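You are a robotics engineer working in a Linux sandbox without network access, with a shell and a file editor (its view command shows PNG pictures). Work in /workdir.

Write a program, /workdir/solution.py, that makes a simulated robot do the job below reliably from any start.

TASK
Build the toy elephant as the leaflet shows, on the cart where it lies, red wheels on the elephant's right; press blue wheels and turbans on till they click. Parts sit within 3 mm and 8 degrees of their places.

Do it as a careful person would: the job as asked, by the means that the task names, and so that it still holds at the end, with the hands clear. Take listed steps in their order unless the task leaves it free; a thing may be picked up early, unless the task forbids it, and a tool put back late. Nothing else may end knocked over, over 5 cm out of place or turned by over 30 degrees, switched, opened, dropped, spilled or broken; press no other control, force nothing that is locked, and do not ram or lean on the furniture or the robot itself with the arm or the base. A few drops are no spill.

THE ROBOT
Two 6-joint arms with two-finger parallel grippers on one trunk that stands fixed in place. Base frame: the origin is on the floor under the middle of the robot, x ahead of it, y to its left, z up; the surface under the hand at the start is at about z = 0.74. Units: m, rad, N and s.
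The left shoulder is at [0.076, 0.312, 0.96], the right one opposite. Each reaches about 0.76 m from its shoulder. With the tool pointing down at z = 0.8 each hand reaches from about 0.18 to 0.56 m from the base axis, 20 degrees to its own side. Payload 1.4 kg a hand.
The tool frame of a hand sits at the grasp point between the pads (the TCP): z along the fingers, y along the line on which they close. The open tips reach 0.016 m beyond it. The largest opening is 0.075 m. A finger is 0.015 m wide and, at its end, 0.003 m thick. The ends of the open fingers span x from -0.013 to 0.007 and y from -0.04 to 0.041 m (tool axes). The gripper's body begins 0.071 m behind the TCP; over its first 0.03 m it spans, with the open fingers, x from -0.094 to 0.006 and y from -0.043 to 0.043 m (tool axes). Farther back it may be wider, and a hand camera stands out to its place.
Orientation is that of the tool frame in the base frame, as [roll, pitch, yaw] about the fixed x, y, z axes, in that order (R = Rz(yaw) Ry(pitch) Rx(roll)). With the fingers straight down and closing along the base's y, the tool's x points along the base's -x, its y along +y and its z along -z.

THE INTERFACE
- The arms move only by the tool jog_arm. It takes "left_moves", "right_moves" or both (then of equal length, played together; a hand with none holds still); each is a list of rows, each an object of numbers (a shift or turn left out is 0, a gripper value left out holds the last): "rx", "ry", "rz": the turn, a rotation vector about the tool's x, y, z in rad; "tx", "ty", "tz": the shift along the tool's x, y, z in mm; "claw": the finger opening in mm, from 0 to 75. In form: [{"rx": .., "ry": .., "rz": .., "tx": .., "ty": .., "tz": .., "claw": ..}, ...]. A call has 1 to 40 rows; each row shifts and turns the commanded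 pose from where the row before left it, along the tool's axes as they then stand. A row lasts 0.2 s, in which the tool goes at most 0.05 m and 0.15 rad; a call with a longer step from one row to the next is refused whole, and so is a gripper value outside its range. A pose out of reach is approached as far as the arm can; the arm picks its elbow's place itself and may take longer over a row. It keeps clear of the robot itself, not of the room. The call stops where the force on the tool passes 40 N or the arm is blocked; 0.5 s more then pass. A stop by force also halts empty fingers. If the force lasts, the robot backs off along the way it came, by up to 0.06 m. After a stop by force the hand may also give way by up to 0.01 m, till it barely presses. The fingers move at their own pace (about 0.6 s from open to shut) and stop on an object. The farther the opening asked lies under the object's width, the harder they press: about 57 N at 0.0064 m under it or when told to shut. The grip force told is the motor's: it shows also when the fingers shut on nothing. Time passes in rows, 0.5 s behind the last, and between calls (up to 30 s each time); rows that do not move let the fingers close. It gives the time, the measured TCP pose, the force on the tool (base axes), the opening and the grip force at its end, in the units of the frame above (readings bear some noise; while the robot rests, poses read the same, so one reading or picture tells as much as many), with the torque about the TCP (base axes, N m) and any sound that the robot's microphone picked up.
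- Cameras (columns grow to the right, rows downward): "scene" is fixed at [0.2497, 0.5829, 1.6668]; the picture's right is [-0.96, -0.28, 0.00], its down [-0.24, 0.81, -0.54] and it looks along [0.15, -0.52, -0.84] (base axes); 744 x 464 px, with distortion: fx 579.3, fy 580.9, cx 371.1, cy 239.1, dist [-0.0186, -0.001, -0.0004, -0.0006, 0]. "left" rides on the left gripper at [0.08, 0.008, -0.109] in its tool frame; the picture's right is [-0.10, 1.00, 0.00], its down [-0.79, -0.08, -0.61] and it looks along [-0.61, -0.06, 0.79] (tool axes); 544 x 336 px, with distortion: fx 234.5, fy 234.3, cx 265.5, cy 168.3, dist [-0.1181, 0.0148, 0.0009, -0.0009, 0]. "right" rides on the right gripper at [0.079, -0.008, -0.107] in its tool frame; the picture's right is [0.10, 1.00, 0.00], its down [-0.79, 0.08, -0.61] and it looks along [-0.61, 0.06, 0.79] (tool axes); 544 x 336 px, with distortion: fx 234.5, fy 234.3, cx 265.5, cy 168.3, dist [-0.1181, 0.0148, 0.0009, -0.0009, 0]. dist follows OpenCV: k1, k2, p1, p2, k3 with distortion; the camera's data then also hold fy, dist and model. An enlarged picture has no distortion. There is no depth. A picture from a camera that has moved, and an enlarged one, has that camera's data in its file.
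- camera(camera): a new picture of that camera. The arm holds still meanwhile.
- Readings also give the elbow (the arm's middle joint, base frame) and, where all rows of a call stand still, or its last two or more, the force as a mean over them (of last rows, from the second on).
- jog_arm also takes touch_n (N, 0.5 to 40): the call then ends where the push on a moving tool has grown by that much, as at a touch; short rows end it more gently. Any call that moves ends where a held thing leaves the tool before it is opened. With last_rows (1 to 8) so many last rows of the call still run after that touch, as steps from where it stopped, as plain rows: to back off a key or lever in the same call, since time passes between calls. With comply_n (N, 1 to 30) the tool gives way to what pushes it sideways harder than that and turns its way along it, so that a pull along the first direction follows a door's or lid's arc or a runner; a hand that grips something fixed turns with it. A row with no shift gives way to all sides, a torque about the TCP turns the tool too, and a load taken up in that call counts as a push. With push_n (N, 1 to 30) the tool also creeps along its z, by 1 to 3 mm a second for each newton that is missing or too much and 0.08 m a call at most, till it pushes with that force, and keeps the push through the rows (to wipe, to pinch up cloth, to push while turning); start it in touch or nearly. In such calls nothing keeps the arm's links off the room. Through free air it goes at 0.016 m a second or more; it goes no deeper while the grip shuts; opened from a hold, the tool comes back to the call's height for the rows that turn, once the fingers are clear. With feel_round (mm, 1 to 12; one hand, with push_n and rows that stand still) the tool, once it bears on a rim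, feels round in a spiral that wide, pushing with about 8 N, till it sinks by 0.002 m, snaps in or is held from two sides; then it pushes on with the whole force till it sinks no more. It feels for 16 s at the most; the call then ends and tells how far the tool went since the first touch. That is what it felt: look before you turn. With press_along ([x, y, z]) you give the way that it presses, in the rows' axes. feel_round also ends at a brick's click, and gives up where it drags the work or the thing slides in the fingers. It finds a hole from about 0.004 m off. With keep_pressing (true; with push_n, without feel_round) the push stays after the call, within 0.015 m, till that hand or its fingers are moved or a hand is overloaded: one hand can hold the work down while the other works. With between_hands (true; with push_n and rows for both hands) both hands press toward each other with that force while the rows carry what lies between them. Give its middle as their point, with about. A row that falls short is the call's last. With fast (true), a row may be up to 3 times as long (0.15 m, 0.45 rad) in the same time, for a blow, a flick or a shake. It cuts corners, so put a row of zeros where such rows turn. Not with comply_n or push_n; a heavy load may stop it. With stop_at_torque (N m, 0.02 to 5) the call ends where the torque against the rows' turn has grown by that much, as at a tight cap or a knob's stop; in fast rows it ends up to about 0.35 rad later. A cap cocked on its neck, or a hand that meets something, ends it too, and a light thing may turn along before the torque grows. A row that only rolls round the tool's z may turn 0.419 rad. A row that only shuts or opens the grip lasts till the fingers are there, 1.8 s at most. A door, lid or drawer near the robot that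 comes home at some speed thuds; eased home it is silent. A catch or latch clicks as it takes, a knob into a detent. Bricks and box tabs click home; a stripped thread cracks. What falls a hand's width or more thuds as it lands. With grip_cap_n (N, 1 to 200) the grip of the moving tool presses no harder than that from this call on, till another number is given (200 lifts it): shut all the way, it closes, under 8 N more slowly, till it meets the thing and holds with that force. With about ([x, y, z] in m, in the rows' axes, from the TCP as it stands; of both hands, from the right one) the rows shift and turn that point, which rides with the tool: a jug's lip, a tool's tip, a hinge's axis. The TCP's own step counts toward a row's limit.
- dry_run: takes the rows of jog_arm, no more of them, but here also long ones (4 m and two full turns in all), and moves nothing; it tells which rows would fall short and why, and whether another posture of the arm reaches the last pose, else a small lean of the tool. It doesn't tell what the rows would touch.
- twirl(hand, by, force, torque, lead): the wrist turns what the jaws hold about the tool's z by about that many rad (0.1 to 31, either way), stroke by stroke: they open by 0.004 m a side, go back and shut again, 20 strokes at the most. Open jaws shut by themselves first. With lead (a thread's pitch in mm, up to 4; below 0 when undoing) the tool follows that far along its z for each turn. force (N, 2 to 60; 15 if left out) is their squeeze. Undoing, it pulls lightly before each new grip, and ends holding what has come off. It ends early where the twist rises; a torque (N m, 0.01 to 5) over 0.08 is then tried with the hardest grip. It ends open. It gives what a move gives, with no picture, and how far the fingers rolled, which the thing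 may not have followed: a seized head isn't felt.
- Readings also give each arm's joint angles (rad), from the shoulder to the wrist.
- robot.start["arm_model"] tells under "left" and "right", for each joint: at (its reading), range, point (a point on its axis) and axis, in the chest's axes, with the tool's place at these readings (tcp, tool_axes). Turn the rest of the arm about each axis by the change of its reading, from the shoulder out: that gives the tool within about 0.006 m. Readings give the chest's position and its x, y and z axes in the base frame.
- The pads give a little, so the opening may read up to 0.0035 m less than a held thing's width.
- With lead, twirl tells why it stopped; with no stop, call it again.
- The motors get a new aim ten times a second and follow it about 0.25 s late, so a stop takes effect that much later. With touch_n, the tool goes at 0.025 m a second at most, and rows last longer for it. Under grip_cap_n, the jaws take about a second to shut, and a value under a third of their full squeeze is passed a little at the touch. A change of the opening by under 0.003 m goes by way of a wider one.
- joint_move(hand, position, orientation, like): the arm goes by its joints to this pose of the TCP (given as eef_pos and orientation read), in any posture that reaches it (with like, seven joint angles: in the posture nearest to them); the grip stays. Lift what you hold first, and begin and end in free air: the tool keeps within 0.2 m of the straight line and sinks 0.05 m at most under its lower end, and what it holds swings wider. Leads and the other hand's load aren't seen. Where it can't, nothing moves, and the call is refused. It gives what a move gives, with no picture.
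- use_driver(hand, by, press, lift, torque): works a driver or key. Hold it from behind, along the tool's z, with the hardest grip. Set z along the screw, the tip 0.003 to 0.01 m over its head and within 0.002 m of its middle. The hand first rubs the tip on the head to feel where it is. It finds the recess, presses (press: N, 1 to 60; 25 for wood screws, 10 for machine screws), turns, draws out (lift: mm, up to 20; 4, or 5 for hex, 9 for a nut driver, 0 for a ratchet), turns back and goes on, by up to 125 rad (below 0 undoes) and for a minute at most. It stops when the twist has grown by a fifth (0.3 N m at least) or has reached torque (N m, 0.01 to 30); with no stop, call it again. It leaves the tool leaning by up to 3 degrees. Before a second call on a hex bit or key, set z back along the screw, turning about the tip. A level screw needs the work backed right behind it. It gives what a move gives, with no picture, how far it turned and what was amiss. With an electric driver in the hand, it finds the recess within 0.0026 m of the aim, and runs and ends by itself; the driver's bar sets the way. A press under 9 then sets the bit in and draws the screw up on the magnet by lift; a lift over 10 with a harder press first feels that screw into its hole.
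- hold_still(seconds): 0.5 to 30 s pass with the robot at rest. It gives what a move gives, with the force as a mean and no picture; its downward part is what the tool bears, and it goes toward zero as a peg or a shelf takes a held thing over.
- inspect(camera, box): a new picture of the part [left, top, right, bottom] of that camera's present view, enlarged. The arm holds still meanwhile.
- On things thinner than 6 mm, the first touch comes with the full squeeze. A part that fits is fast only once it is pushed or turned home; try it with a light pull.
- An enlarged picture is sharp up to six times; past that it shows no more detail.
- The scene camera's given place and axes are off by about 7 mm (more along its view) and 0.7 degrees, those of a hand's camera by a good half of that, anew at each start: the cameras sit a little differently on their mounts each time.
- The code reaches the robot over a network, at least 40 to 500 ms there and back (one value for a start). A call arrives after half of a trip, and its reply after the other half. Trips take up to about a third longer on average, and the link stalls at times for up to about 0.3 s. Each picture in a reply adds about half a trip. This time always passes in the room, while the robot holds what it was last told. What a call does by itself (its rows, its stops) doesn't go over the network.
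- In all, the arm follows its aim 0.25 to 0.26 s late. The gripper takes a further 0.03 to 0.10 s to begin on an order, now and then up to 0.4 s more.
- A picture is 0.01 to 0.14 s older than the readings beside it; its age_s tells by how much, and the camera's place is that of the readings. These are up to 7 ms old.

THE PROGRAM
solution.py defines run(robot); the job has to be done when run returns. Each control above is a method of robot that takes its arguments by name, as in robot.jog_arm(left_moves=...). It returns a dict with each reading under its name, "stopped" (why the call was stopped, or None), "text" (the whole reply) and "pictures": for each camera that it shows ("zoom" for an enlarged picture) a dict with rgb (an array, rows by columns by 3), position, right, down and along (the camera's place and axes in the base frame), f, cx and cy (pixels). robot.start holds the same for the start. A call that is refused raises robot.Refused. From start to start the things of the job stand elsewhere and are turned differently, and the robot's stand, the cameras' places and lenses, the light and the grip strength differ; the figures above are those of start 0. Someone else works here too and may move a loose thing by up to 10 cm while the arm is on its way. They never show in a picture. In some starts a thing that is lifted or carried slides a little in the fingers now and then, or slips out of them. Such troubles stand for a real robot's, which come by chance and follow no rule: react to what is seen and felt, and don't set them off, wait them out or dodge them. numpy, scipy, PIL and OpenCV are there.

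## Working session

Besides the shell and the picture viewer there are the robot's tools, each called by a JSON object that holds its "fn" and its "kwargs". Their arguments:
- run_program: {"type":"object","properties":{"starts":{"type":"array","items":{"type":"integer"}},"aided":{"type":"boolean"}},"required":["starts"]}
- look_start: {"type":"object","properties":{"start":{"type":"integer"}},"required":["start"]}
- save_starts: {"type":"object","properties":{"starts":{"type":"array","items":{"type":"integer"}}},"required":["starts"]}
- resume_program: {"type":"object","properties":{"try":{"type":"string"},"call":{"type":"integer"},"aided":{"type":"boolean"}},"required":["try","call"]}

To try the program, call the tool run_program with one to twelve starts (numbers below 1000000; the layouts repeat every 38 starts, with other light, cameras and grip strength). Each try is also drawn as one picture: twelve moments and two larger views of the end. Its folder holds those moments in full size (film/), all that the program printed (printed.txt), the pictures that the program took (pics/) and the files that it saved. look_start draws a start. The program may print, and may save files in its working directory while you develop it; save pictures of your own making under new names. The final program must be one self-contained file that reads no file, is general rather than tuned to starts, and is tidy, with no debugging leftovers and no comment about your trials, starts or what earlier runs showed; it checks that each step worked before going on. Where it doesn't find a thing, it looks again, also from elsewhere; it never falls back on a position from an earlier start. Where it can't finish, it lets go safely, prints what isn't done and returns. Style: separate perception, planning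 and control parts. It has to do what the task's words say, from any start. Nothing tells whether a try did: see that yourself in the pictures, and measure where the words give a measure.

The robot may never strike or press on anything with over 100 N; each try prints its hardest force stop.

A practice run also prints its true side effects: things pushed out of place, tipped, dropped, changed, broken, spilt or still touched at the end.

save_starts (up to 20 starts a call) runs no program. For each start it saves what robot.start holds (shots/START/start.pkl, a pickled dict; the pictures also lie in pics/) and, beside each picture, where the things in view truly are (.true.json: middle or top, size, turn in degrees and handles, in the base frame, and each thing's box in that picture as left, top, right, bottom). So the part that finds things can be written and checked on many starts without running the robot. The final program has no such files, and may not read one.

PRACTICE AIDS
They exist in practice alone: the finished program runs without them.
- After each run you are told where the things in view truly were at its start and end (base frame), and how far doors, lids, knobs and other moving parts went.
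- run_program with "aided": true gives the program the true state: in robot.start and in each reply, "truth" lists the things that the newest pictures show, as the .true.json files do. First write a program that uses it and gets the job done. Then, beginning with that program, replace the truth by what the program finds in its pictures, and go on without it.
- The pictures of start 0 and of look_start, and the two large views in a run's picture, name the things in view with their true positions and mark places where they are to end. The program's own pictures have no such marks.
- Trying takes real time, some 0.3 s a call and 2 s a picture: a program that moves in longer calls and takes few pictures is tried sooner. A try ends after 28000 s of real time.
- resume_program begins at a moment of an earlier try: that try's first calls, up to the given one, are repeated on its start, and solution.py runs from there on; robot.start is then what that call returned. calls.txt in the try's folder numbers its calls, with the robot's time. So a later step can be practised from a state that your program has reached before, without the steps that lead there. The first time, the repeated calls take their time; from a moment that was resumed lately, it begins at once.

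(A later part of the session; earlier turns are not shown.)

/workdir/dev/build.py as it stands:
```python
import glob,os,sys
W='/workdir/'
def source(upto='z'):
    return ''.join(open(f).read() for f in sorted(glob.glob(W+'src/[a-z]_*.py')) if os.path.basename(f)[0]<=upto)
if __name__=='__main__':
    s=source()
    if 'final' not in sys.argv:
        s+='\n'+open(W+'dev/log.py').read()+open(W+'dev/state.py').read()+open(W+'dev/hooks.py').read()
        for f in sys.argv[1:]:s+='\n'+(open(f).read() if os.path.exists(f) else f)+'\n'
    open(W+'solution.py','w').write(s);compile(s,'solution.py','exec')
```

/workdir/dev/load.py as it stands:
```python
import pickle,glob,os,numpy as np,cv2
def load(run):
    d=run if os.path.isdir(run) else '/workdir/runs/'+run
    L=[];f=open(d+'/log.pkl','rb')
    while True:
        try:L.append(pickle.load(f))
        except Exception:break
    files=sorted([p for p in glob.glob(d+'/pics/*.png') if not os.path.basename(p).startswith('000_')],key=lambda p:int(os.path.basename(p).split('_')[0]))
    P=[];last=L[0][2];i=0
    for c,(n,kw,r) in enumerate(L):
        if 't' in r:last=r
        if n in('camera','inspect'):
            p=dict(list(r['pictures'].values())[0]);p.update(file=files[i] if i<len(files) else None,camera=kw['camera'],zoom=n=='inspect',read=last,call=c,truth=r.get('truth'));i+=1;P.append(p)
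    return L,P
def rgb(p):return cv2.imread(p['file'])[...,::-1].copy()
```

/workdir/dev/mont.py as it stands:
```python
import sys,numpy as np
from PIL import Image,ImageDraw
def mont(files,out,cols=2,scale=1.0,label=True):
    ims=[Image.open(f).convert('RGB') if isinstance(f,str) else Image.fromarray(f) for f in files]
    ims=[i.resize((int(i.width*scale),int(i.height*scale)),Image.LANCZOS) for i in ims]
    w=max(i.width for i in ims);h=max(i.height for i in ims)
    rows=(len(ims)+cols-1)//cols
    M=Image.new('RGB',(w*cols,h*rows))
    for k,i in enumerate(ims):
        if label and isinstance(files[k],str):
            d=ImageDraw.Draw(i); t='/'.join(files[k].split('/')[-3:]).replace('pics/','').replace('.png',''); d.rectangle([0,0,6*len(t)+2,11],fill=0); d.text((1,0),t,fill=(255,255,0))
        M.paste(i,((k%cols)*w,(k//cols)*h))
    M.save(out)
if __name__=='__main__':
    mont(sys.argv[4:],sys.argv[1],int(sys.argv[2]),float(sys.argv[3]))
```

```bash
cd /workdir && sed -n 280,336p src/g_plan.py && cat src/c_shapes.py
```

```text
        nodes = hand.kinematics.limited(hand.joints(np.array([retreat, *detours])), JOINT_MARGIN)
        nodes = self.ends + [q for q in nodes if self.clearance(q) >= self.needed(q)]
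        lengths, checked = np.array([[self.sweep(a, b) + 10 if i < j else 0 for j, b in enumerate(nodes)]
                                     for i, a in enumerate(nodes)]), set()
        while True:
            onward, route = dijkstra(lengths, directed=False, indices=1, return_predecessors=True)[1], [0]
            if onward[0] < 0:
                return None
            while route[-1] != 1:
                route.append(onward[route[-1]])
            for i, j in pairwise(route):
                if (i, j) not in checked and not self.passable(nodes[i], nodes[j]):
                    lengths[i, j] = lengths[j, i] = 0
                    break
                checked.add((i, j))
            else:
                return [nodes[i] for i in route[1:-1]]


class Planner:
    def __init__(self, world):
        self.world = world

    def free_room(self, clutter, height):
        """A map of the spare area in cells of 4 mm: the distance from all things and from the lanes to the axles."""
        x, y = np.meshgrid(*(np.arange(low, high + 1, 4) for low, high in SPARE_AREA.T))
        free = np.pad(np.ones(np.subtract(x.shape, 2), np.uint8), 1)
        cells = np.round((apply(clutter.to_bench, clutter.points)[:, :2] - SPARE_AREA[0]) / 4).astype(int)
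        free[tuple(np.clip(cells[:, ::-1], 0, np.subtract(x.shape, 1)).T)] = 0
        floor = apply(clutter.to_leaflet @ self.world.bench.pose, np.c_[x.ravel(), y.ravel(), np.ones(x.size)])
        free[LEAFLET_STAND.distance(floor).reshape(x.shape) < 15] = 0
        if not all(self.world.part_at(site) for site in SITES if site.kind is WHEEL):
            free[(np.abs(x) < 135) & (np.abs(y - 20) < 120 + height)] = 0
        return 4 * cv2.distanceTransform(free, cv2.DIST_L2, 5)

    def spare_places(self, part, clutter, rests, least=0):
        """Free places on the table, `least` or more from the part: near it, near either arm, and where both reach."""
        bench, kind, places = self.world.bench.pose, part.kind, []
        grid = np.array(list(product(*(np.arange(low, high, 14) for low, high in SPARE_AREA.T), [0])), float)
        spots = apply(bench, grid)
        away = [np.abs(np.linalg.norm(spots[:, :2] - hand.kinematics.base[:2], axis=1) - 340)
                for hand in self.world.hands.values()]
        near = np.linalg.norm((spots - part.centre)[:, :2], axis=1)
        aims = np.array([*away, np.max(away, 0), np.max(away, 0) + 0.5 * near, np.min(away, 0) + near])
        aims += 3 * np.clip(270 - spots[:, 0], 0, None)
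        for rest, period in rests:
            points = apply(rest, kind.points)
            height, footprint = points[:, 2].max(), 8 * np.unique(np.round(points[:, :2] / 8), axis=0)
            free, toll = self.free_room(clutter, height), ROLLING_COST * (kind.round and abs(rest[2, 2]) < 0.1)
            for yaw in np.arange(0, period - 0.01, 30 * DEG):
                room = lookup(free, (grid[:, None, :2] + footprint @ rz(yaw)[:2, :2].T - SPARE_AREA[0]) / 4).min(1)
                cramped = np.where((room > 14) & (near >= least), np.clip(35 + 0.4 * height - room, 0, None), np.inf)
                chosen = np.unique(np.argmin(aims + 5 * cramped, 1))
                places += [Place(kind, pose(spots[i], rz(yaw)) @ rest, clutter, toll=toll)
                           for i in chosen if np.isfinite(cramped[i])]
        return places



# ======================================================================
# The kit: shapes of the parts and of the holders screwed to the table
# ======================================================================

def holder_shapes():
    """The cradle and the three racks, measured from the middle of the cradle's foot."""
    cradle = [block(0, 0, 134.1, 59.4, 0, 39, "brown")]
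    for side in (-1, 1):
        cradle += [block(0, 34.2 * side, 59.6, 11.5, 0, 48.4, "brown"),
                   block(0, 49.8 * side, 59.6, 20, 0, 5.3, "brown")]
    axle_rack = [block(-75, 200.1, 139.8, 111.8, 0, 11.5, "brown",
                       [oblong(x, 238, 42.6, 15.1) for x in (-115, -35)])]
    for x in (-115, -35):
        fork = [(-11.9, 12), (11.9, 12), (11.9, 29.8), (5.8, 29.8), (5.8, 22), (-5.8, 22), (-5.8, 29.8), (-11.9, 29.8)]
        axle_rack.append(cutout([np.add(fork, (x, 0))], 178.1, 188, "brown"))
    wheel_rack = [block(-75.1, -150, 139.8, 39.8, 0, 11.5, "brown",
                        [oblong(x, -150, 42.6, 15.1) for x in (-115, -35)])]
    ear_rack = [block(100.1, -215.2, 35.8, 149.8, 0, 15.4, "brown",
                      [oblong(100, -187, 8.4, 80), circle(100, -270.4, 5.1)])]
    return cradle, axle_rack, wheel_rack, ear_rack


def cart_shape():
    pockets = [oblong(33.2 * end, 0, 27.8, 29.7) for end in (-1, 1)]
    holes = [circle(113.1 * end, 0, 10.2) for end in (-1, 1)]
    shape = [block(0, 0, 256, 59.8, *layer) for layer in
             ((39, 43.1, "pine"), (43.1, 47.4, "pine", holes), (47.4, 53.1, "pine", holes + pockets))]
    for x in (-80.1, 80.1):
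        shape.append(cutout([oblong(x, 30.2, 25.5, 22), circle(x, 27.8, 6.6, 16)], -29.9, 29.9, "pine"))
        shape.append(cutout([circle(x, 27.8, 6.8, 16)], -28.8, 28.8, "pine"))
        shape.append(cutout([circle(x, 27.8, 5.7, 16)], -28.9, 28.9, "black"))
    return shape


def wheel_shape(paint, hub):
    face = [(11.9, 6.5, "yellow"), (16, 6.5, paint), (22.1, 6.5), (23.7, 4.9)]
    back = [(23.7, 4.9), (22.1, 6.5), (16, 6.5, "yellow"), (11.9, 6.5, paint), (hub, 6.5), (hub, -6.5)]
    return Lathe([(hub, -6.5, paint)] + [(r, -z, *rest) for r, z, *rest in face] + back)


def axle_shape():
    return [wheel_shape("red", 5.2),
            Lathe([(0, -6.5, "beech"), (5.2, -6.5), (5.2, 68.7), (3.5, 70.7), (3.5, 81), (2.6, 82.5), (0, 82.5)])]


def figure_shape(paint, peg):
    body = [(0, 0, paint), (8, 0), (8.8, 1), (8.8, 14.6, "yellow"), (8.8, 17.8, paint), (8.8, 20.8),
            (7.4, 25.5), (5.1, 28.5)]
    head = [(7.9 * np.cos(a), 35.7 + 7.9 * np.sin(a), "beech") for a in np.arange(-54, 91, 18) * DEG]
    if peg:
        head = head[:-2] + [(3.2, 43.3), (3.2, 46.5), (2.3, 47.4), (0, 47.4)]
    return [Lathe(body + head)]


def turban_shape():
    return [Lathe([(0, 5, "orange"), (3.2, 5), (3.2, 0), (8.6, 0), (10.4, 2.5), (10.4, 4.8, "white"),
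                   (10.4, 7.4, "orange"), (10.4, 10.4), (8, 13.5), (4, 15.6), (0, 16)])]


def parasol_shape():
    return [Lathe([(0, 0, "beech"), (3, 0), (4, 1), (4, 70)]),
            Lathe([(0, 70, "yellow"), (27.9, 70), (27.9, 74.1, "orange"), (19.8, 82.1), (17, 83.5),
                   (7, 88), (7, 100), (4.5, 102.7), (0, 102.7)])]


def elephant_shape():
    """Its origin lies on the ground between the feet; the trunk points along +x."""
    side = [(-45.7, 0), (-20.4, 0), (-20.4, 24), (-17.1, 29.5), (-12, 31.4), (12, 31.4), (17.1, 29.5), (20.4, 24), (20.4, 0),
            (45.7, 0), (45.7, 43), (49, 45.9), (64, 47.9), (70, 52.7), (72.5, 50), (72.2, 30), (74.6, 24),
            (81, 18.5), (87, 18), (94.2, 24), (95.5, 28), (90.5, 29.2), (86.5, 27.2), (84.3, 31),
            (84, 38), (93.3, 77), (91, 83), (84.4, 94), (81, 98.9), (74, 101.5), (54.1, 101.5),
            (54.1, 77.3), (46.1, 77.3), (46.1, 101.5), (38.3, 99.6), (32.4, 87.4), (-37, 87.4), (-42.5, 85.5),
            (-49.9, 74), (-53.7, 67), (-45.7, 34)]
    peg = np.vstack([np.c_[oblong(-4, 0, width, width), np.full(4, z)]
                     for width, z in ((9.1, 87), (9.1, 100.4), (6.8, 101.9))])
    tusk = [(62.3, 62.1), (66.2, 54.6), (80, 51.7), (89.8, 57.5), (77.9, 57.6)]
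    return [cutout([side], -13.9, 13.9, "grey"), Hull(peg, "beech"), cutout([tusk], -14.1, 14.1, "white"),
            cutout([circle(74.1, 81.8, 4.3, 12)], -14.1, 14.1, "white"),
            cutout([circle(74.1, 81.8, 2.1, 12)], -14.2, 14.2, "black")]


def ears_shape():
    half = [(14.9, 26.4), (14.9, 8.8), (21, 0), (31, 0), (38.5, 7), (42.3, 17), (45, 30), (46, 40),
            (42.9, 47.5), (36, 51.6), (29, 54.1), (21, 51.9), (10, 49.2), (4, 49.5)]
    return [cutout([half + [(-x, z) for x, z in half[::-1]]], -3.4, 3.4, "pink")]


def saddle_shape():
    half = [(14.7, 34.4), (14.7, 0), (19.5, 0), (19.5, 34.4)]
    walls = [Prism([np.multiply(half, (side, 1))], -26.9, 26.9, "red", pose(R=np.column_stack([Y, Z, X])))
             for side in (-1, 1)]
    petal = [(5.9, -22.5), (9.5, -12.5), (12.4, -5), (13.5, 0), (12.4, 5), (9.5, 12.5)]
    flower = [(r * np.sin((a + b) * DEG), 17 + r * np.cos((a + b) * DEG)) for a in range(0, 360, 45) for r, b in petal]
    prints = [cutout([outline], 16 * side, y * side, paint) for side in (-1, 1)
              for outline, y, paint in ((flower, 19.55, "yellow"), (circle(0, 17, 2.8, 12), 19.6, "green"))]
    return [block(0, 0, 53.8, 39, 34.4, 39.2, "red", [oblong(0, 0, 9.8, 9.8)]), *walls, *prints]


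def seat_shape():
    holes = [circle(-22.5, 0, 9.4), circle(22.5, 0, 9.4), circle(0, 0, 4.3, 16)]
    return [block(0, 0, 69.6, 33.7, 0, 8, "yellow", [oblong(0, 0, 10.4, 10.4)]),
            block(0, 0, 69.6, 33.7, 8, 9.7, "yellow"), block(0, 0, 69.6, 33.7, 9.7, 21.4, "yellow", holes)]


def finger_shape(side):
    """One finger in the tool's axes, its pad on the plane y = 0: the tip, the root and the slide."""
    tip = [(5, 0, 16), (5.8, 1.9, 16), (-6.3, 0, 16), (-6.3, 1.9, 16), (6.5, 0, 14), (6.4, 2.5, 14)]
    neck = [(6, 0.7, -10), (6.5, 6.4, -10), (-28.5, 0.5, -10), (-29, 6.5, -10)]
    root = [(6.5, 3.6, -50), (7.4, 21.7, -50), (-69, 3.8, -50), (-69, 23.6, -50)]
    slide = box_corners((-94, 2, -67), (5, 23, -50))
    return [Hull(np.multiply(points, (1, side, 1)), padding=padding)
            for points, padding in ((tip + neck, 0), (neck + root, 0), (slide, 3))]


def hand_shape(side):
    """The palm, the motors behind it and the camera on its rod, in the tool's axes."""
    camera = apply(pose((80, 8 * side, -109), ry(-37.5 * DEG)), box_corners((-16, -16, -27), (16, 16, -1)))
    return [*PALM, rod((-44, 0, -90), (-44, 0, -198), 33), Hull(camera, padding=4), rod((-30, 0, -110), (88, 8 * side, -122), 9)]


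PALM = [Hull(box_corners((-94, -43, -92), (6, 43, -64)), padding=3)]
HAND_EXTREMES = np.array([(5.5, 0, 16), (-6.3, 0, 16), (105, 0, -118), (93, 0, -100),
                          *product((-94, 5), (-25, 25), [-50]), *product((-94, 5), (-43, 43), [-64]), (-44, 0, -200)])
SIGHT = [rod((80, 0, -109), (8, 0, -6), 4)]
FINGERS = {side: finger_shape(side) for side in (-1, 1)}
LINKS = [[rod(60 * Z, 294 * Z, 41, "white")],
         [rod(-30 * Z, 282 * Z, 41, "white"), Hull(box_corners((-54, -30, -30), (54, 68, 110)), padding=4)],
         [rod(-30 * Z, 104 * Z, 41), rod((0, 0, 68), (0, 102, 68), 38)]]
TRUNK = [Hull(box_corners((-90, -450, 790), (168, 450, 858))), rod((-40, 0, 850), (-40, 0, 1600), 55),
         *(rod((60, 300 * side, 850), (60, 300 * side, 1005), 88) for side in (-1, 1))]
LEAFLET = Hull(box_corners((0, -210, 0), (2, 210, 297)) @ ry(30 * DEG).T + 11 * Z, "paper")
LEAFLET_STAND = Hull(np.vstack([LEAFLET.corners, box_corners((-6, -210, 0), (190, 210, 1))]), padding=4)
NEIGHBOURS = [Hull(box_corners(*box)) for box in (
    ((-115, -470, 0), (-55, -408, 22)), ((-190, -800, 0), (300, -445, 66)), ((-190, 445, 0), (300, 800, 50)))]
NEIGHBOURS += [Hull(LEAFLET_STAND.corners + (195, 700 * side, 0)) for side in (-1, 1)]
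WORK_AREA = np.array([(-240, -440), (340, 430)])
SPARE_AREA = np.array([(-212, -400), (252, 402)])


class Kind:
    """What is known of one sort of part.

    turns: how many turns about its z leave it looking the same (ROUND for a turned part).
    rests: the directions that point down when it lies on the table, the usual one first.
    pinches: (point, closing axis, width, cost) for each way that the fingers may close on it.
    weight: in N, where it is enough to bend an arm.
    rolls: the angles about its x axis that leave its outline the same, but not its faces.
    """

    def __init__(self, name, shape, paints, turns, rests, pinches, weight=0.0, rolls=()):
        self.name, self.shape, self.pinches, self.weight = name, shape, pinches, weight
        self.paints = [PAINT[paint] for paint in paints.split()]
        self.round = turns == ROUND
        self.symmetries = np.array([pose(R=rz(2 * np.pi * i / turns)) for i in range(turns)])
        self.points = surface_points(shape, 3)
        self.hulls = [Hull(solid.corners) for solid in shape]
        self.centre = (self.points.min(0) + self.points.max(0)) / 2
        if self.round:
            self.centre[:2] = 0
        self.radius = np.linalg.norm(self.points - self.centre, axis=1).max()
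        self.rests = [self.resting(unit(down)) for down in rests]
        self.rolls = [turn(angle * DEG * X, self.centre) for angle in rolls]

    def nearest(self, T, other):
        """Of the poses that look the same as T, the one nearest to another."""
        R = T[:3, :3].T @ other[:3, :3]
        angle, period = np.arctan2(R[1, 0] - R[0, 1], R[0, 0] + R[1, 1]), 2 * np.pi / len(self.symmetries)
        return T @ pose(R=rz(angle if self.round else period * np.round(angle / period)))

    def rest_like(self, T):
        """The way of resting that is nearest to this pose."""
        return max(self.rests, key=lambda rest: ((T @ self.symmetries)[:, 2, :3] @ rest[0][2, :3]).max())

    def resting(self, down):
        """Its pose on the table with its centre over the origin, and the angle after which that pose repeats."""
        R = np.eye(3) if down[2] < -0.999 else pointing(-down).T
        period = 2 * np.pi / (len(self.symmetries) if abs(down[2]) > 0.999 else 1)
        return pose(np.r_[-(R @ self.centre)[:2], -(self.points @ R[2]).min()], R), period


ROUND = 24
FIGURE_PINCHES = [(18 * Z, X, 17.6, 0), (9 * Z, X, 17.6, 0.3)]
CART = Kind("cart", cart_shape(), "pine", 2, [], [])
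AXLE = Kind("axle", axle_shape(), "red", ROUND, [(0.966, 0, 0.26), -Z],
            [(16 * X, Z, 13, 0), (-3 * Z, X, 47.4, 2.5), (25 * Z, X, 10.4, 1)])
WHEEL = Kind("wheel", [wheel_shape("blue", 3.8)], "blue", ROUND, [-Z, X],
             [(z * Z, X, 47.4, cost) for z, cost in ((0, 0), (2.5, 0.1), (4.9, 0.3))])
ELEPHANT = Kind("elephant", elephant_shape(), "grey", 1, [-Z, Y, -Y],
                [((15, 0, 68), Y, 27.8, 0), ((-20, 0, 68), Y, 27.8, 1), ((65, 0, 78), Y, 27.8, 1),
                 ((-4, 0, 95), X, 9.1, 2), ((33, 0, 10), X, 25.3, 2)], weight=1.5)
EARS = Kind("ears", ears_shape(), "pink", 2, [Y],
            [((0, 0, 40), Y, 6.8, 0), ((28, 0, 40), Y, 6.8, 0), ((36, 0, 34), Y, 6.8, 0.2),
             ((30, 0, 17), X, 27.5, 1), ((28, 0, 27), Z, 54, 1)])
SADDLE = Kind("saddle", saddle_shape(), "red", 2, [-Z, Z, Y, X],
              [(30 * Z, Y, 39, 0), (36 * Z, X, 53.8, 0.8), (12 * Z, Y, 39, 1), ((0, 17, 20), X, 53.8, 1)],
              rolls=(90, 180, 270))
SEAT = Kind("seat", seat_shape(), "yellow", 2, [-Z, Z, Y, X],
            [(13 * Z, Y, 33.7, 0), ((20, 0, 13), Y, 33.7, 0.8), (11 * Z, Z, 21.4, 1), (13 * Z, X, 69.6, 2)],
            rolls=[180])
RIDER = Kind("rider", figure_shape("blue", True), "blue", ROUND, [-Z, X], FIGURE_PINCHES)
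GUARD = Kind("guard", figure_shape("green", False), "green", ROUND, [-Z, X], FIGURE_PINCHES)
TURBAN = Kind("turban", turban_shape(), "orange", ROUND, [-Z, X, Z], [(7 * Z, X, 20.8, 0), (8.5 * Z, X, 20.8, 0.4)])
PARASOL = Kind("parasol", parasol_shape(), "orange yellow", ROUND, [(0.777, 0, 0.629), (0.945, 0, -0.327)],
               [(26 * Z, X, 8, 0), (48 * Z, X, 8, 0), (72 * Z, X, 55.8, 0.5), (95 * Z, X, 14, 0.3)])
LOOSE_KINDS = (PARASOL, ELEPHANT, SADDLE, SEAT, RIDER, RIDER, GUARD, GUARD, TURBAN, TURBAN)

ACROSS = rx(np.pi / 2)
RACKED = [(AXLE, pose((x, 238, 27.6), ACROSS)) for x in (-115, -35)]
RACKED += [(WHEEL, pose((x, -150, 27.6), ACROSS)) for x in (-115, -35)]
RACKED += [(EARS, pose((100, -187, 4), rz(np.pi / 2)))]


class Site:
    """A place in the toy: a part of this kind belongs at the pose T on the part at the site `base`.

    It goes in along `way`, by `depth` from where its point `lead` could first touch (both in its own axes).
    `play` is how far (mm, degrees) it can shift there, and `clicks` says that it has to be pressed home.
    It is let go `short` of its place where a finger would be caught.
    """

    def __init__(self, name, kind, base, T, depth, play, way=-Z, lead=0, clicks=False, short=0):
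        self.name, self.kind, self.base, self.T, self.short = name, kind, base, T, short
        self.depth, self.play, self.way, self.lead, self.clicks = depth, play, way, lead * Z, clicks


def leaflet_steps():
    """The sites in the leaflet's order. The elephant faces the robot, which puts the red wheels on its right."""
    ends = (("front", -1), ("rear", 1))
    axles = [Site(f"{end} axle", AXLE, None, pose((80.1 * s, 37, 27.6), ACROSS), 75.5, ((0.6, 1, 0.6), 0.5), Z, 82.5,
                  short=13) for end, s in ends]
    wheels = [Site(f"{end} blue wheel", WHEEL, axle, pose(76.3 * Z), 12.7, (0.3, 1), lead=-6.5, clicks=True)
              for (end, _), axle in zip(ends, axles)]
    elephant = Site("elephant", ELEPHANT, None, pose(47.9 * Z, rz(np.pi)), 5.7, (0.7, 0.6))
    ears = Site("ears", EARS, elephant, pose((50.1, 0, 52.1), rz(np.pi / 2)), 49.5, (0.6, 1.5), lead=26.4)
    saddle = Site("saddle", SADDLE, elephant, pose((-4, 0, 54.4)), 34.5, (0.4, 1), lead=15)
    seat = Site("seat", SEAT, elephant, pose((-4, 0, 94.2)), 8.5, (0.4, 2))
    riders = [Site(f"{end} rider", RIDER, seat, pose((-22.5 * s, 0, 9.9)), 12, (0.4, 0.7)) for end, s in ends[::-1]]
    turbans = [Site(f"{end} turban", TURBAN, rider, pose(42 * Z), 6, (0.3, 2), clicks=True)
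               for (end, _), rider in zip(ends[::-1], riders)]
    parasol = Site("parasol", PARASOL, seat, pose(9.9 * Z), 12, (0.3, 2))
    guards = [Site(f"{end} guard", GUARD, None, pose((113.1 * s, 0, 43.2)), 10.2, (0.6, 0.7)) for end, s in ends[::-1]]
    return [*axles, *wheels, elephant, ears, saddle, seat, *riders, *turbans, parasol, *guards]


SITES = leaflet_steps()
```

```bash
cd /workdir && ls dev tmp | head -120; cat dev/hooks.py; cat dev/t50.py
```

```text
dev:
ba.py
ba0.py
build.py
c_shapes.tpl
calls.py
ed.py
fake.py
hooks.py
leaf.py
leaflets.pkl
load.py
log.py
mont.py
moves.py
off.py
pix.py
plot.py
poses.pkl
rect.py
sh.py
shape.json
shp.py
simple_arm.py
smoke.py
snap.py
state.py
t1.py
t10.py
t11.py
t12.py
t13.py
t14.py
t15.py
t16.py
t17.py
t18.py
t19.py
t2.py
t20.py
t21.py
t22.py
t23.py
t24.py
t25.py
t26.py
t27.py
t28.py
t29.py
t3.py
t30.py
t31.py
t32.py
t33.py
t34.py
t35.py
t36.py
t37.py
t38.py
t39.py
t4.py
t40.py
t41.py
t42.py
t43.py
t44.py
t45.py
t46.py
t47.py
t48.py
t49.py
t5.py
t50.py
t51.py
t52.py
t53.py
t54.py
t55.py
t6.py
t7.py
t8.py
t9.py
tr.sh
trk.py

tmp:
a.png
a.txt
a1.png
a2.png
a3.png
a4.png
arm0.pkl
arm12.pkl
arm2.pkl
arm6.pkl
b.txt
b1.png
b2.png
ba_006_start0.pkl
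ba_006_start12.pkl
ba_006_start2.pkl
ba_006_start6.pkl
ba_007_start13.pkl
ba_007_start3.pkl
ba_008_start11.pkl
ba_008_start15.pkl
ba_008_start19.pkl
e.py
leaflet.png
lib.py
mem.txt
o1
o1.txt
o11.txt
o2
o2.txt
ov
p1.txt
p2.txt

import time as _time, traceback as _tb, functools as _ft
np.set_printoptions(precision=1, suppress=True, linewidth=200)
class _G: depth=0; calls=0; t=0; truth=[]; n=0; b=None; t0=_time.time(); pics=True; last=None
_G.out=open('trace.txt','w')
def _say(*a): print(f'[{_G.calls}]'+' '*_G.depth,*a,flush=True,file=_G.out)
_print=print
def print(*a,**k):
    if not k:_say('##',*a)
    else:_print(*a,**k)
def _name(a):
    if isinstance(a,Part): return a.kind.name
    if isinstance(a,(Hand,Site,Camera)): return a.name
    if isinstance(a,Stance): return f'<{a.hand.name} c{a.cost:.1f} z{a.tool[:3,2].round(2).tolist()} x{a.tool[:3,0]} at{a.tool[:3,3]} o{a.opening:.0f}{" askew"*int(a.askew)}>'
    if isinstance(a,Transfer): return f'<{a.part.kind.name} {a.cost:.1f} to {a.place.site.name if a.place.site else a.place.T[:3,3]}>'
    if isinstance(a,(bool,np.bool_,int,float,type(None))): return f'{a:.1f}' if isinstance(a,float) else str(a)
    return '.'
def _trace(cls,name,after=None,before=True):
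    f=getattr(cls,name)
    def g(self,*a,**k):
        if before:_say(name,*map(_name,a))
        _G.depth+=1
        try:r=f(self,*a,**k)
        finally:_G.depth-=1
        if after:
            s=after(self,r,*a)
            if s is not None:_say(f' {name} ->',s)
        return r
    setattr(cls,name,g)
_TN={'axle':'axle','wheel':'blue wheel','elephant':'wooden elephant'}
def _err(p):
    c=[np.array(t['centre'])*1e3 for t in _G.truth if 'centre' in t and t['name'].endswith(_TN.get(p.kind.name,p.kind.name))]
    return min((p.centre-x for x in c),key=norm) if c else ''
def _sheet(tag,w,pictures):
    if not _G.pics or not pictures:return
    views=w.belief.predict(pictures,w.present(),w.things()+[f for h in w.hands.values() for f in (h,*h.fingers)],np.zeros(len(w.belief.P)));ims=[]
    for pic in pictures:
        im=np.clip(pic.rgb,0,255).astype(np.uint8).copy()
        for f,o,J in views:
            if o.picture is pic:
                o.search(3);o.evidence(np.zeros(6),0)
                for u,k in zip(o.pixels,o.weights):cv2.circle(im,tuple(int(v) for v in np.round(u*16)),14,(0,255,0) if k>.5 else (255,0,255),-1,cv2.LINE_AA,4)
        ims.append(cv2.resize(im,(im.shape[1]*380//im.shape[0],380),interpolation=cv2.INTER_AREA))
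    _G.n+=1;cv2.imwrite(f'v{_G.calls:04d}_{tag}.jpg',np.hstack(ims)[...,::-1],[1,88])
_fit=World.fit
def _fit2(self,*a,**k):
    _G.last=_fit(self,*a,**k);_G.fits.append(_G.last);del _G.fits[:-6];return _G.last
_G.fits=[];World.fit=_fit2
def _followed(w,r,p,pics,*a):
    _sheet(p.kind.name,w,pics)
    d=np.sqrt(np.abs(np.diag(w.belief.doubt(p,w.bench))))
    return f"{p.kind.name} {r} "+' / '.join(' '.join(f'{o.picture.mount.name[0]}{o.support:.2f}x{len(o.points)}' for o in f.outlines(p)) for f in _G.fits)+f' err{_err(p)} sd{d[:3].round(2).tolist()}'+(f' inhand{p.T[:3,3]}{p.T[:3,2].round(3).tolist()} w{p.parent.opening:.1f}' if isinstance(p.parent,Hand) else '')
def _observed(w,r,pics):
    _sheet('obs',w,pics);return f'{pics[0].mount.name} {r.support(*w.things()):.2f}x{r.count(*w.things())} cart{_err(w.cart)}'
def _state(i,r,*a):
    m=i.miss();return f'{_name(r)} {a[0]:.1f} d={i.distance():.1f} lat{m-i.way*(m@i.way)} F{np.array(_G.reply[i.hand.name+"_contact_force"])}'
_follow=World.follow
def _follow2(w,p,pics,strays,guesses=(),**k):
    _G.fits.clear()
    if pics:_dump(f's{_G.calls:04d}',dict(world=get_state(w),part=w.belief.members.index(p),calls=[q.call for q in pics],strays=strays,guesses=guesses,truth=_G.truth))
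    return _follow(w,p,pics,strays,guesses,**k)
World.follow=_follow2
_pinit=Picture.__init__
def _pinit2(s,*a):_pinit(s,*a);s.call=_G.calls
Picture.__init__=_pinit2
def _dump(n,d):
    import gzip,os
    os.makedirs('snap',exist_ok=True);_pk.dump(d,gzip.open(f'snap/{n}.gz','wb',1))
_advance=Builder.advance
def _advance2(b,site):
    _dump(f'a{_G.calls:04d}',dict(world=get_state(b.world),arms={h.name:{k:v for k,v in vars(a).items() if isinstance(v,np.ndarray)} for h,a in b.drive.arms.items()}))
    _say('ADVANCE',site.name,f't={_G.reply["t"]:.0f} real={_time.time()-_G.t0:.0f} cpu={_time.process_time():.0f}');return _advance(b,site)
Builder.advance=_advance2
_trace(World,'follow',_followed,False);_trace(World,'observe',_observed,False)
_trace(World,'find',lambda w,r,p,pic,*a:f'{p.kind.name} {r} {pic.mount.name} {_err(p) if r else ""} {p.centre if r else ""} up{p.pose[2,2]:.2f}',False)
_trace(World,'align',lambda w,r,fr,pic:f'{r} {pic.mount.name} {pic.mount.T[:3,3]} leaflet {w.leaflet.T[:3,3]}',False)
_trace(Planner,'next_carry',lambda s,r,*a:_name(r))
_trace(Planner,'route',lambda s,r,h,*a:(f'{h.name} {r.leaving} {r.arriving}' if r.leaving.any() or r.arriving.any() else None) if r else 'NO PATH',False)
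_trace(Lookout,'view',lambda s,r,h,p,*a:f'{h.name} {r} {h.camera.pose[:3,3]-p}',False)
for _n in ('take','bring','set_down','insert','back'):_trace(Fitter,_n)
for _n in ('settle','feed','stir','lean'):_trace(Insertion,_n,_state,False)
def _sits(b,r,site):
    if p:=b.world.part_at(site):
        m=gap(p.pose,p.kind.nearest(b.world.goal(site),p.pose));return f'{site.name} {b.misfit(site):.2f} {m[:3]} {m[3:]/DEG}'
    return 'LOST'
_trace(Builder,'inspect',_sits,False);_trace(Fitter,'put_back')
class _Spy(Logged):
    def _w(s,n,kw,r):
        Logged._w(s,n,kw,r);_G.calls+=n!='start'
        if r.get('truth') and (n in('camera','inspect')):_G.truth=r['truth']+[t for t in _G.truth if t['name'] not in {u['name'] for u in r['truth']}]
        if 't' in r:_G.reply=r
        for l in r['text'].split('\n'):
            if not l.startswith(('left_','right_','t:','chest','truth','taken','left joints','right joints')) and 'of its own' not in l:_say('!!',l[:300])
_run=run
def run(robot):
    try:_run(_Spy(robot))
    except Exception:_say('EXC',_tb.format_exc()[-500:])
    _print(*[l for l in open('trace.txt') if '##' in l or 'EXC' in l][-6:],end='',sep='');_say('END robot time',_G.reply['t'],'cpu',round(_time.process_time()))
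from off import *
w=true_world(14)
for p in w.parts:
    if w.lies_loose(p):p.known=False
e=[p for p in w.parts if p.kind is EARS][0];h=w.hands['right'];G=grips(EARS);held=np.array([g.T for g in G])
for bx,by in ((540,-20),(540,130)):
  for yaw in (0,8,16,24,32):
    w.bench.T=pose((bx,by,740));row=[]
    for tilt in (0,3,6,9):
        pl=Place(EARS,e.pose,Clutter(w,[e]));best=(np.inf,)
        for s,u in product((1,-1),repeat=2):
            pl.variants=turn(u*yaw*DEG*Z,apply(pl.T,40*Z))@turn(s*tilt*DEG*pl.T[:3,0],apply(pl.T,40*Z))@pl.T@EARS.symmetries;pl.stances={}
            c=pl.options(h,held)[1].min(1)
            for i in np.argsort(c):
                if c[i]>=best[0]:break
                st=pl.stance(h,G[i])
                if st.cost<best[0]:best=(st.cost,h.joints(st.tool)[2]/DEG,lean(st.tool))
        row.append('/'.join(f'{v:.1f}' for v in best))
    print(bx,by,yaw,row)
```

```bash
cd /workdir/dev && time python t50.py; cd ..; sed -n 95,188p src/a_geometry.py
```

```text
540 -20 0 ['inf', 'inf', 'inf', 'inf']
540 -20 8 ['inf', 'inf', 'inf', '2.6/42.6/60.4']
540 -20 16 ['2.4/43.2/60.0', '1.6/49.4/60.0', '1.2/55.7/60.2', '0.8/56.0/-31.2']
540 -20 24 ['1.2/63.6/60.0', '1.0/59.4/50.1', '0.9/64.8/50.3', '0.8/61.1/40.8']
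540 -20 32 ['0.9/81.6/60.0', '0.9/84.6/60.0', '0.8/62.9/40.4', '0.6/84.2/50.6']
540 130 0 ['inf', 'inf', 'inf', 'inf']
540 130 8 ['inf', '2.7/41.6/60.0', '1.7/48.9/60.2', '1.2/54.9/60.4']
540 130 16 ['1.3/59.1/60.0', '1.2/63.5/60.0', '1.1/58.5/50.3', '1.0/63.5/50.6']
540 130 24 ['1.2/64.4/60.0', '1.2/66.2/60.0', '1.1/59.4/50.3', '1.0/63.6/50.6']
540 130 32 ['0.9/83.2/60.0', '0.9/85.4/60.0', '0.9/87.4/60.2', '0.6/80.7/50.6']


def pointing(along):
    """Some orientation whose z axis lies along this direction."""
    return tool_axes(along, X if abs(unit(along)[0]) < 0.9 else Z)


def rz(a):
    c, s = np.cos(a), np.sin(a)
    return np.array([[c, -s, 0], [s, c, 0], [0, 0, 1.0]])


def ry(a):
    c, s = np.cos(a), np.sin(a)
    return np.array([[c, 0, s], [0, 1.0, 0], [-s, 0, c]])


def rx(a):
    c, s = np.cos(a), np.sin(a)
    return np.array([[1.0, 0, 0], [0, c, -s], [0, s, c]])


class Kinematics:
    """Closed-form kinematics of one arm; six joint angles, as read without the idle third one."""

    LOW = np.array([-2.583, -1.535, 0.5, -1.535, 0.035, -2.059])
    HIGH = np.array([3.019, 2.059, 3.054, 1.535, 3.106, 2.059])
    UPPER, FORE, FORE_BEND = 264.0, np.hypot(245, 60), np.arctan2(60, 245)
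    WRIST, REACH, OFFSET = 74.0, 166.3, 44.0
    FLANGE = np.array([[0, 0, 1.0], [0, 1, 0], [-1, 0, 0]])

    def __init__(self, hand):
        self.side = SIDE[hand]
        self.base = np.array([60.0, 300 * self.side, 960])

    def chain(self, q):
        """Tool pose, a point on each joint's axis, and the axes."""
        s = self.side
        R1 = rz(-s * q[0])
        shoulder = self.base + 20 * R1[:, 0]
        elbow = shoulder + self.UPPER * (R1 @ ry(q[1]))[:, 2]
        pitch = q[1] + q[2] - np.pi / 2
        fore = elbow + self.FORE * (R1 @ ry(pitch - self.FORE_BEND))[:, 0]
        R4 = R1 @ ry(pitch + q[3])
        wrist = fore + self.WRIST * R4[:, 0]
        R = R4 @ rz(s * (q[4] - np.pi / 2)) @ rx(-s * q[5]) @ self.FLANGE
        T = pose(wrist + self.REACH * R[:, 2] + self.OFFSET * R[:, 0], R)
        points = np.array([self.base, shoulder, elbow, fore, wrist, wrist])
        axes = np.array([-s * Z, R1[:, 1], R1[:, 1], R1[:, 1], s * R4[:, 2], -s * R[:, 2]])
        return T, points, axes

    def forward(self, q):
        return self.chain(q)[0]

    def jacobian(self, q):
        T, points, axes = self.chain(q)
        return np.vstack([np.cross(axes, T[:3, 3] - points).T, axes.T])

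    def gravity(self, q):
        """The torque (N m) that the arm's own weight puts on each joint."""
        T, points, axes = self.chain(q)
        centres = np.array([points[1:3].mean(0), points[2:4].mean(0), *(points[4] + np.outer((0, 35, 85), T[:3, 2]))])
        weights = np.outer((1.47, 0.98, 0.47, 0.4, 0.5), -9.81e-3 * Z)
        return np.array([axes[j] @ np.cross(centres - points[j], weights)[max(j - 1, 0):].sum(0) for j in range(6)])

    def inverse(self, T):
        """Joint angles for one tool pose or many; the arm comes out straight where a pose is too far."""
        s = self.side
        w = T[..., :3, 3] - self.REACH * T[..., :3, 2] - self.OFFSET * T[..., :3, 0] - self.base
        yaw = np.arctan2(w[..., 1], w[..., 0])
        cos, sin = np.cos(yaw)[..., None], np.sin(yaw)[..., None]
        ahead, aside = cos * T[..., 0, :3] + sin * T[..., 1, :3], cos * T[..., 1, :3] - sin * T[..., 0, :3]
        pitch = np.arctan2(-T[..., 2, 2], ahead[..., 2])
        swing = np.arcsin(np.clip(aside[..., 2], -1, 1))
        roll = np.arctan2(aside[..., 0], aside[..., 1])
        r = np.hypot(w[..., 0], w[..., 1]) - 20 - self.WRIST * np.cos(pitch)
        h = w[..., 2] + self.WRIST * np.sin(pitch)
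        bend = np.arccos(np.clip((r * r + h * h - self.UPPER ** 2 - self.FORE ** 2) / (2 * self.UPPER * self.FORE), -1, 1))
        shoulder = np.arctan2(r, h) - np.arctan2(self.FORE * np.sin(bend), self.UPPER + self.FORE * np.cos(bend))
        elbow = bend + self.FORE_BEND
        wrist = wrap(pitch - shoulder - elbow + np.pi / 2)
        return np.stack([-s * yaw, shoulder, elbow, wrist, np.pi / 2 + s * swing, -s * roll], -1)

    def margin(self, q):
        """How far the joints stay inside their ranges; below 0 the pose is out of reach."""
        return np.minimum(q - self.LOW, self.HIGH - q).min(-1)

    def limited(self, q, margin):
        return np.clip(q, self.LOW + margin, self.HIGH - margin)

    def sweep(self, q, other):
        """About how far the fastest point of the hand travels between two sets of joint angles."""
        motion = self.jacobian((q + other) / 2) @ (other - q)
        return norm(motion[:3]) + 140 * norm(motion[3:])
real	0m18.413s
user	0m18.227s
sys	0m0.061s
```

```bash
cd /workdir && grep -n "ADVANCE ears" -A14 $(ls -d */029_start14 029_start14 2>/dev/null | head -1)/trace.txt 2>/dev/null | cut -c1-230 | head -70; cat dev/tr.sh; cat dev/off.py | head -70
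```

```text
172:[340] ADVANCE ears t=519 real=675 cpu=75
173-[341] next_carry ears None .
174-[341]  next_carry -> <ears 6.7 to ears>
175-[341] take ears <right c5.7 z[0.27, 0.73, -0.63] x[-0.1 -0.6 -0.8] at[ 628.9 -141.4  790.4] o39 askew>
176-[347]   follow -> ears True r0.77x79 l0.83x92 s0.67x44 r0.81x73 / r0.77x78 l0.81x93 s0.65x46 r0.81x72 err[6.  0.5 1.3] sd[0.13, 0.15, 0.06]
177-[358]   follow -> ears True r0.84x55 l0.86x83 / r0.82x55 l0.83x84 err[6.  0.4 1.3] sd[0.17, 0.22, 0.06]
178-[361]  !! stopped in row 6 (right hand): the held thing left the tool; the commanded pose is now the measured one
179-[361] ## Setback at the ears: stopped in row 6 (right hand): the held thing left the tool; the commanded pose is now the measured one
180-[366]   follow -> axle False  err[-154.     1.5    0.6] sd[0.61, 1.01, 0.62]
181-[367]   view -> left True [-133.4 -112.2  178.7]
182-[368]   follow -> axle True l0.93x10 / l0.83x13 err[5.6 0.4 0.6] sd[0.45, 0.3, 0.43]
183-[368]  inspect -> front axle 0.20 [-0.6  0.1 -0.6] [-0.1 -0.   0.3]
184-[368]   follow -> axle False  err[166.2   0.    0.7] sd[0.61, 1.01, 0.62]
185-[369]   view -> left True [-31.  172.2 177.2]
186-[371]   follow -> axle True l0.92x160 l0.93x160 / l0.92x160 l0.93x160 err[6.2 1.8 1.4] sd[0.13, 0.25, 0.29]
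--
190:[373] ADVANCE ears t=578 real=739 cpu=84
191-[376]  follow -> ears True s0.79x126 / s0.78x129 err[5.8 0.2 1.4] sd[0.26, 0.24, 0.15]
192-[377] next_carry ears None .
193-[377]  next_carry -> <ears 7.7 to ears>
194-[377] take ears <right c5.7 z[0.27, 0.73, -0.63] x[-0.1 -0.6 -0.8] at[ 628.7 -139.4  790.7] o39 askew>
195-[381]   follow -> ears True r0.81x68 s0.67x48 r0.80x66 / r0.79x70 s0.64x46 r0.80x67 err[5.8 0.4 1.4] sd[0.18, 0.24, 0.12]
196-[387]   follow -> ears True r0.86x55 / r0.85x55 err[5.8 0.6 1.3] sd[0.23, 0.49, 0.11]
197-[391]  !! stopped in row 9 (right hand): the held thing left the tool; the commanded pose is now the measured one
198-[391] ## Setback at the ears: stopped in row 9 (right hand): the held thing left the tool; the commanded pose is now the measured one
199-[394]  route -> right [ 0.  0. 12.] [-0. -0. -0.]
200-[396]   follow -> axle False  err[5.8 0.7 0.3] sd[0.61, 1.0, 0.61]
201-[397]   view -> left True [-130.9 -111.1  176.9]
202-[398]   follow -> axle True l0.89x11 / l0.82x11 err[5.5 0.4 0.5] sd[0.45, 0.29, 0.42]
203-[398]  inspect -> front axle 0.16 [-0.5 -0.1 -0.4] [-0.1 -0.   0.3]
204-[398]   follow -> axle False  err[166.    0.5   0.7] sd[0.6, 1.01, 0.61]
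--
210:[403] ADVANCE ears t=639 real=803 cpu=92
211-[406]  follow -> ears True s0.82x127 / s0.82x128 err[6.1 0.7 1.3] sd[0.26, 0.23, 0.15]
212-[407] next_carry ears None .
213-[407]  next_carry -> <ears 8.2 to ears>
214-[407] take ears <right c7.1 z[0.27, 0.73, -0.63] x[-0.1 -0.6 -0.8] at[ 627.6 -150.   777.8] o39 askew>
215-[411]   follow -> ears True r0.80x72 s0.64x40 r0.80x68 / r0.80x72 s0.64x40 r0.79x68 err[6.  0.8 1.4] sd[0.17, 0.24, 0.12]
216-[420]   follow -> ears True r0.84x36 / r0.81x37 err[5.9 0.7 1.4] sd[0.25, 0.48, 0.1]
217-[427]   follow -> ears True r0.49x30 / r0.64x43 err[ 5.3 -2.  17.9] sd[0.56, 2.42, 0.45] inhand[-1.9  1.1 56.9][-0.685, -0.02, -0.728] w6.6
218-[427] bring <ears 8.2 to ears>
219-[430]   follow -> ears True r0.66x39 s0.20x35 / r0.83x24 s0.44x53 / s0.59x52 r0.73x24 err[5.3 2.2 0.6] sd[0.24, 0.46, 0.31] inhand[15.9  0.8 61.4][-0.947, 0.004, -0.322] w6.3
220-[430]   route -> right [ 0.  29.7 29.7] [-0. -0. -0.]
221-[433]   follow -> ears True r0.57x45 / r0.70x62 / r0.77x45 err[4.7 1.4 3.7] sd[0.8, 1.1, 1.11] inhand[12.2  0.9 61.9][-0.903, 0.011, -0.43] w6.3
222-[435]   follow -> ears True r0.58x40 / r0.78x24 / r0.87x26 err[4.3 1.8 5.2] sd[0.8, 3.02, 1.9] inhand[11.   0.9 62.4][-0.89, 0.017, -0.456] w6.3
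223-[435] insert <right c1.0 z[0.03, 0.9, -0.43] x[-0.  -0.4 -0.9] at[486.7  29.7 878.1] o25> ears
224-[436]   view -> left True [-185.     2.5  119.4]
#!/bin/bash
# tr.sh RUN from to [width]
awk -v a=$2 -v b=$3 '/^\[/{n=substr($1,2)+0; if(n>=a&&n<=b)print}' /workdir/runs/$1/trace.txt | sed -E "s/ +/ /g; s/\[ /[/g" | cut -c1-${4:-200}
import os;os.environ['OPENBLAS_NUM_THREADS']='1'
import sys,json,pickle,time,glob;sys.path[:0]=['/workdir/dev']
from load import *
import build
open('/workdir/tmp/lib.py','w').write(build.source())
exec(compile(build.source(),'/workdir/tmp/lib.py','exec'),globals())
from mont import mont
np.set_printoptions(precision=2,suppress=True,linewidth=200)
KINDS={k.name:k for k in (CART,AXLE,WHEEL,ELEPHANT,EARS,SADDLE,SEAT,RIDER,GUARD,TURBAN,PARASOL)}
def save(f,im):cv2.imwrite(f,im[...,::-1])
def truths(n):
    T={}
    for f in glob.glob(f'/workdir/shots/{n}/pics/*.true.json'):
        for t in json.load(open(f))['things']:
            if 'centre' in t:T[t['name'],tuple(t['centre'])]=t
    return list(T.values())
def overlay(pic,views,sc=1):
    im=cv2.resize(np.clip(pic.rgb,0,255).astype(np.uint8),None,fx=sc,fy=sc,interpolation=cv2.INTER_CUBIC)
    for f,o,J in views:
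        if o.picture is not pic:continue
        w=getattr(o,'weights',np.zeros(len(o.pixels)))
        for u,k in zip(o.pixels,w):
            cv2.circle(im,tuple(int(v) for v in np.round(((u+.5)*sc-.5)*16)),14,(0,255,0) if k>.5 else (255,0,255),-1,cv2.LINE_AA,4)
    return im
class Still:
    """fake robot: start pictures only; zooms are resampled crops"""
    def __init__(s,n):s.start=pickle.load(open(f'/workdir/shots/{n}/start.pkl','rb'));s.n=0
    def camera(s,camera):return s.start
    def inspect(s,camera,box):
        s.n+=1;p=s.start['pictures'][camera];k=min(2.5,p['rgb'].shape[1]/(box[2]-box[0]))
        im=cv2.resize(np.asarray(p['rgb'])[box[1]:box[3],box[0]:box[2]],None,fx=k,fy=k,interpolation=cv2.INTER_CUBIC)
        return {'pictures':{'zoom':dict(p,rgb=im,f=p['f']*k,fy=p['fy']*k,cx=(p['cx']-box[0])*k,cy=(p['cy']-box[1])*k)}}
def world_of(r):
    w=World(r)
    for n,h in w.hands.items():h.read(h.kinematics.inverse(tool_reading(r.start,n)),np.zeros(6),75)
    return w
def true_world(n,rng=None):
    rng=rng or np.random.default_rng(n);w=world_of(Still(n));tr=truths(n)
    e=[t for t in tr if 'ears' in t['name']][0]['centre'];C=np.array([e[0]*1e3-100,e[1]*1e3+187,740]);w.bench.T=pose(C);w.leaflet.T=pickle.load(open('/workdir/dev/leaflets.pkl','rb'))[n]
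    for p in w.parts:
        if p.known:continue
        t=[t for t in tr if t['name'].endswith(p.kind.name)][0];tr.remove(t);c=np.array(t['centre'])*1e3-C
        p.T=pose((*c[:2],0),rz(rng.uniform(0,7) if p.kind is PARASOL else t['yaw']*DEG))@p.kind.rests[0][0];p.known=True
    return w
def put_hand(h,T,o=None):h.read(h.exact_joints(T),np.zeros(6),h.opening if o is None else o)
def lean(T):return np.arccos(-T[2,2])/DEG*(1 if T[2,0]<0 else -1)
class FakePic(Picture):
    def __init__(s,f,W=480,H=360):
        super().__init__(dict(rgb=np.zeros((H,W,3)),f=f,cx=W/2,cy=H/2),None)
def render(w,bodies,at,az,el,dist=700,f=800):
    out=rz(az*DEG)@ry(-el*DEG)@X;R=tool_axes(-out,np.cross(Z,out));eye=pose(at+dist*out,R);p=FakePic(f)
    st=Stage(p,eye,[(t.shape,t.pose) for t in w.things()]+[b for body in bodies for b in body])
    u,v=np.meshgrid(np.arange(480),np.arange(360));rays=p.rays(np.c_[u.ravel(),v.ravel()].astype(float))@R.T
    c=np.vstack([st.cast(rays[i:i+20000])[1] for i in range(0,len(rays),20000)])
    return (255*(c/255)**.7).reshape(360,480,3).astype(np.uint8)
```

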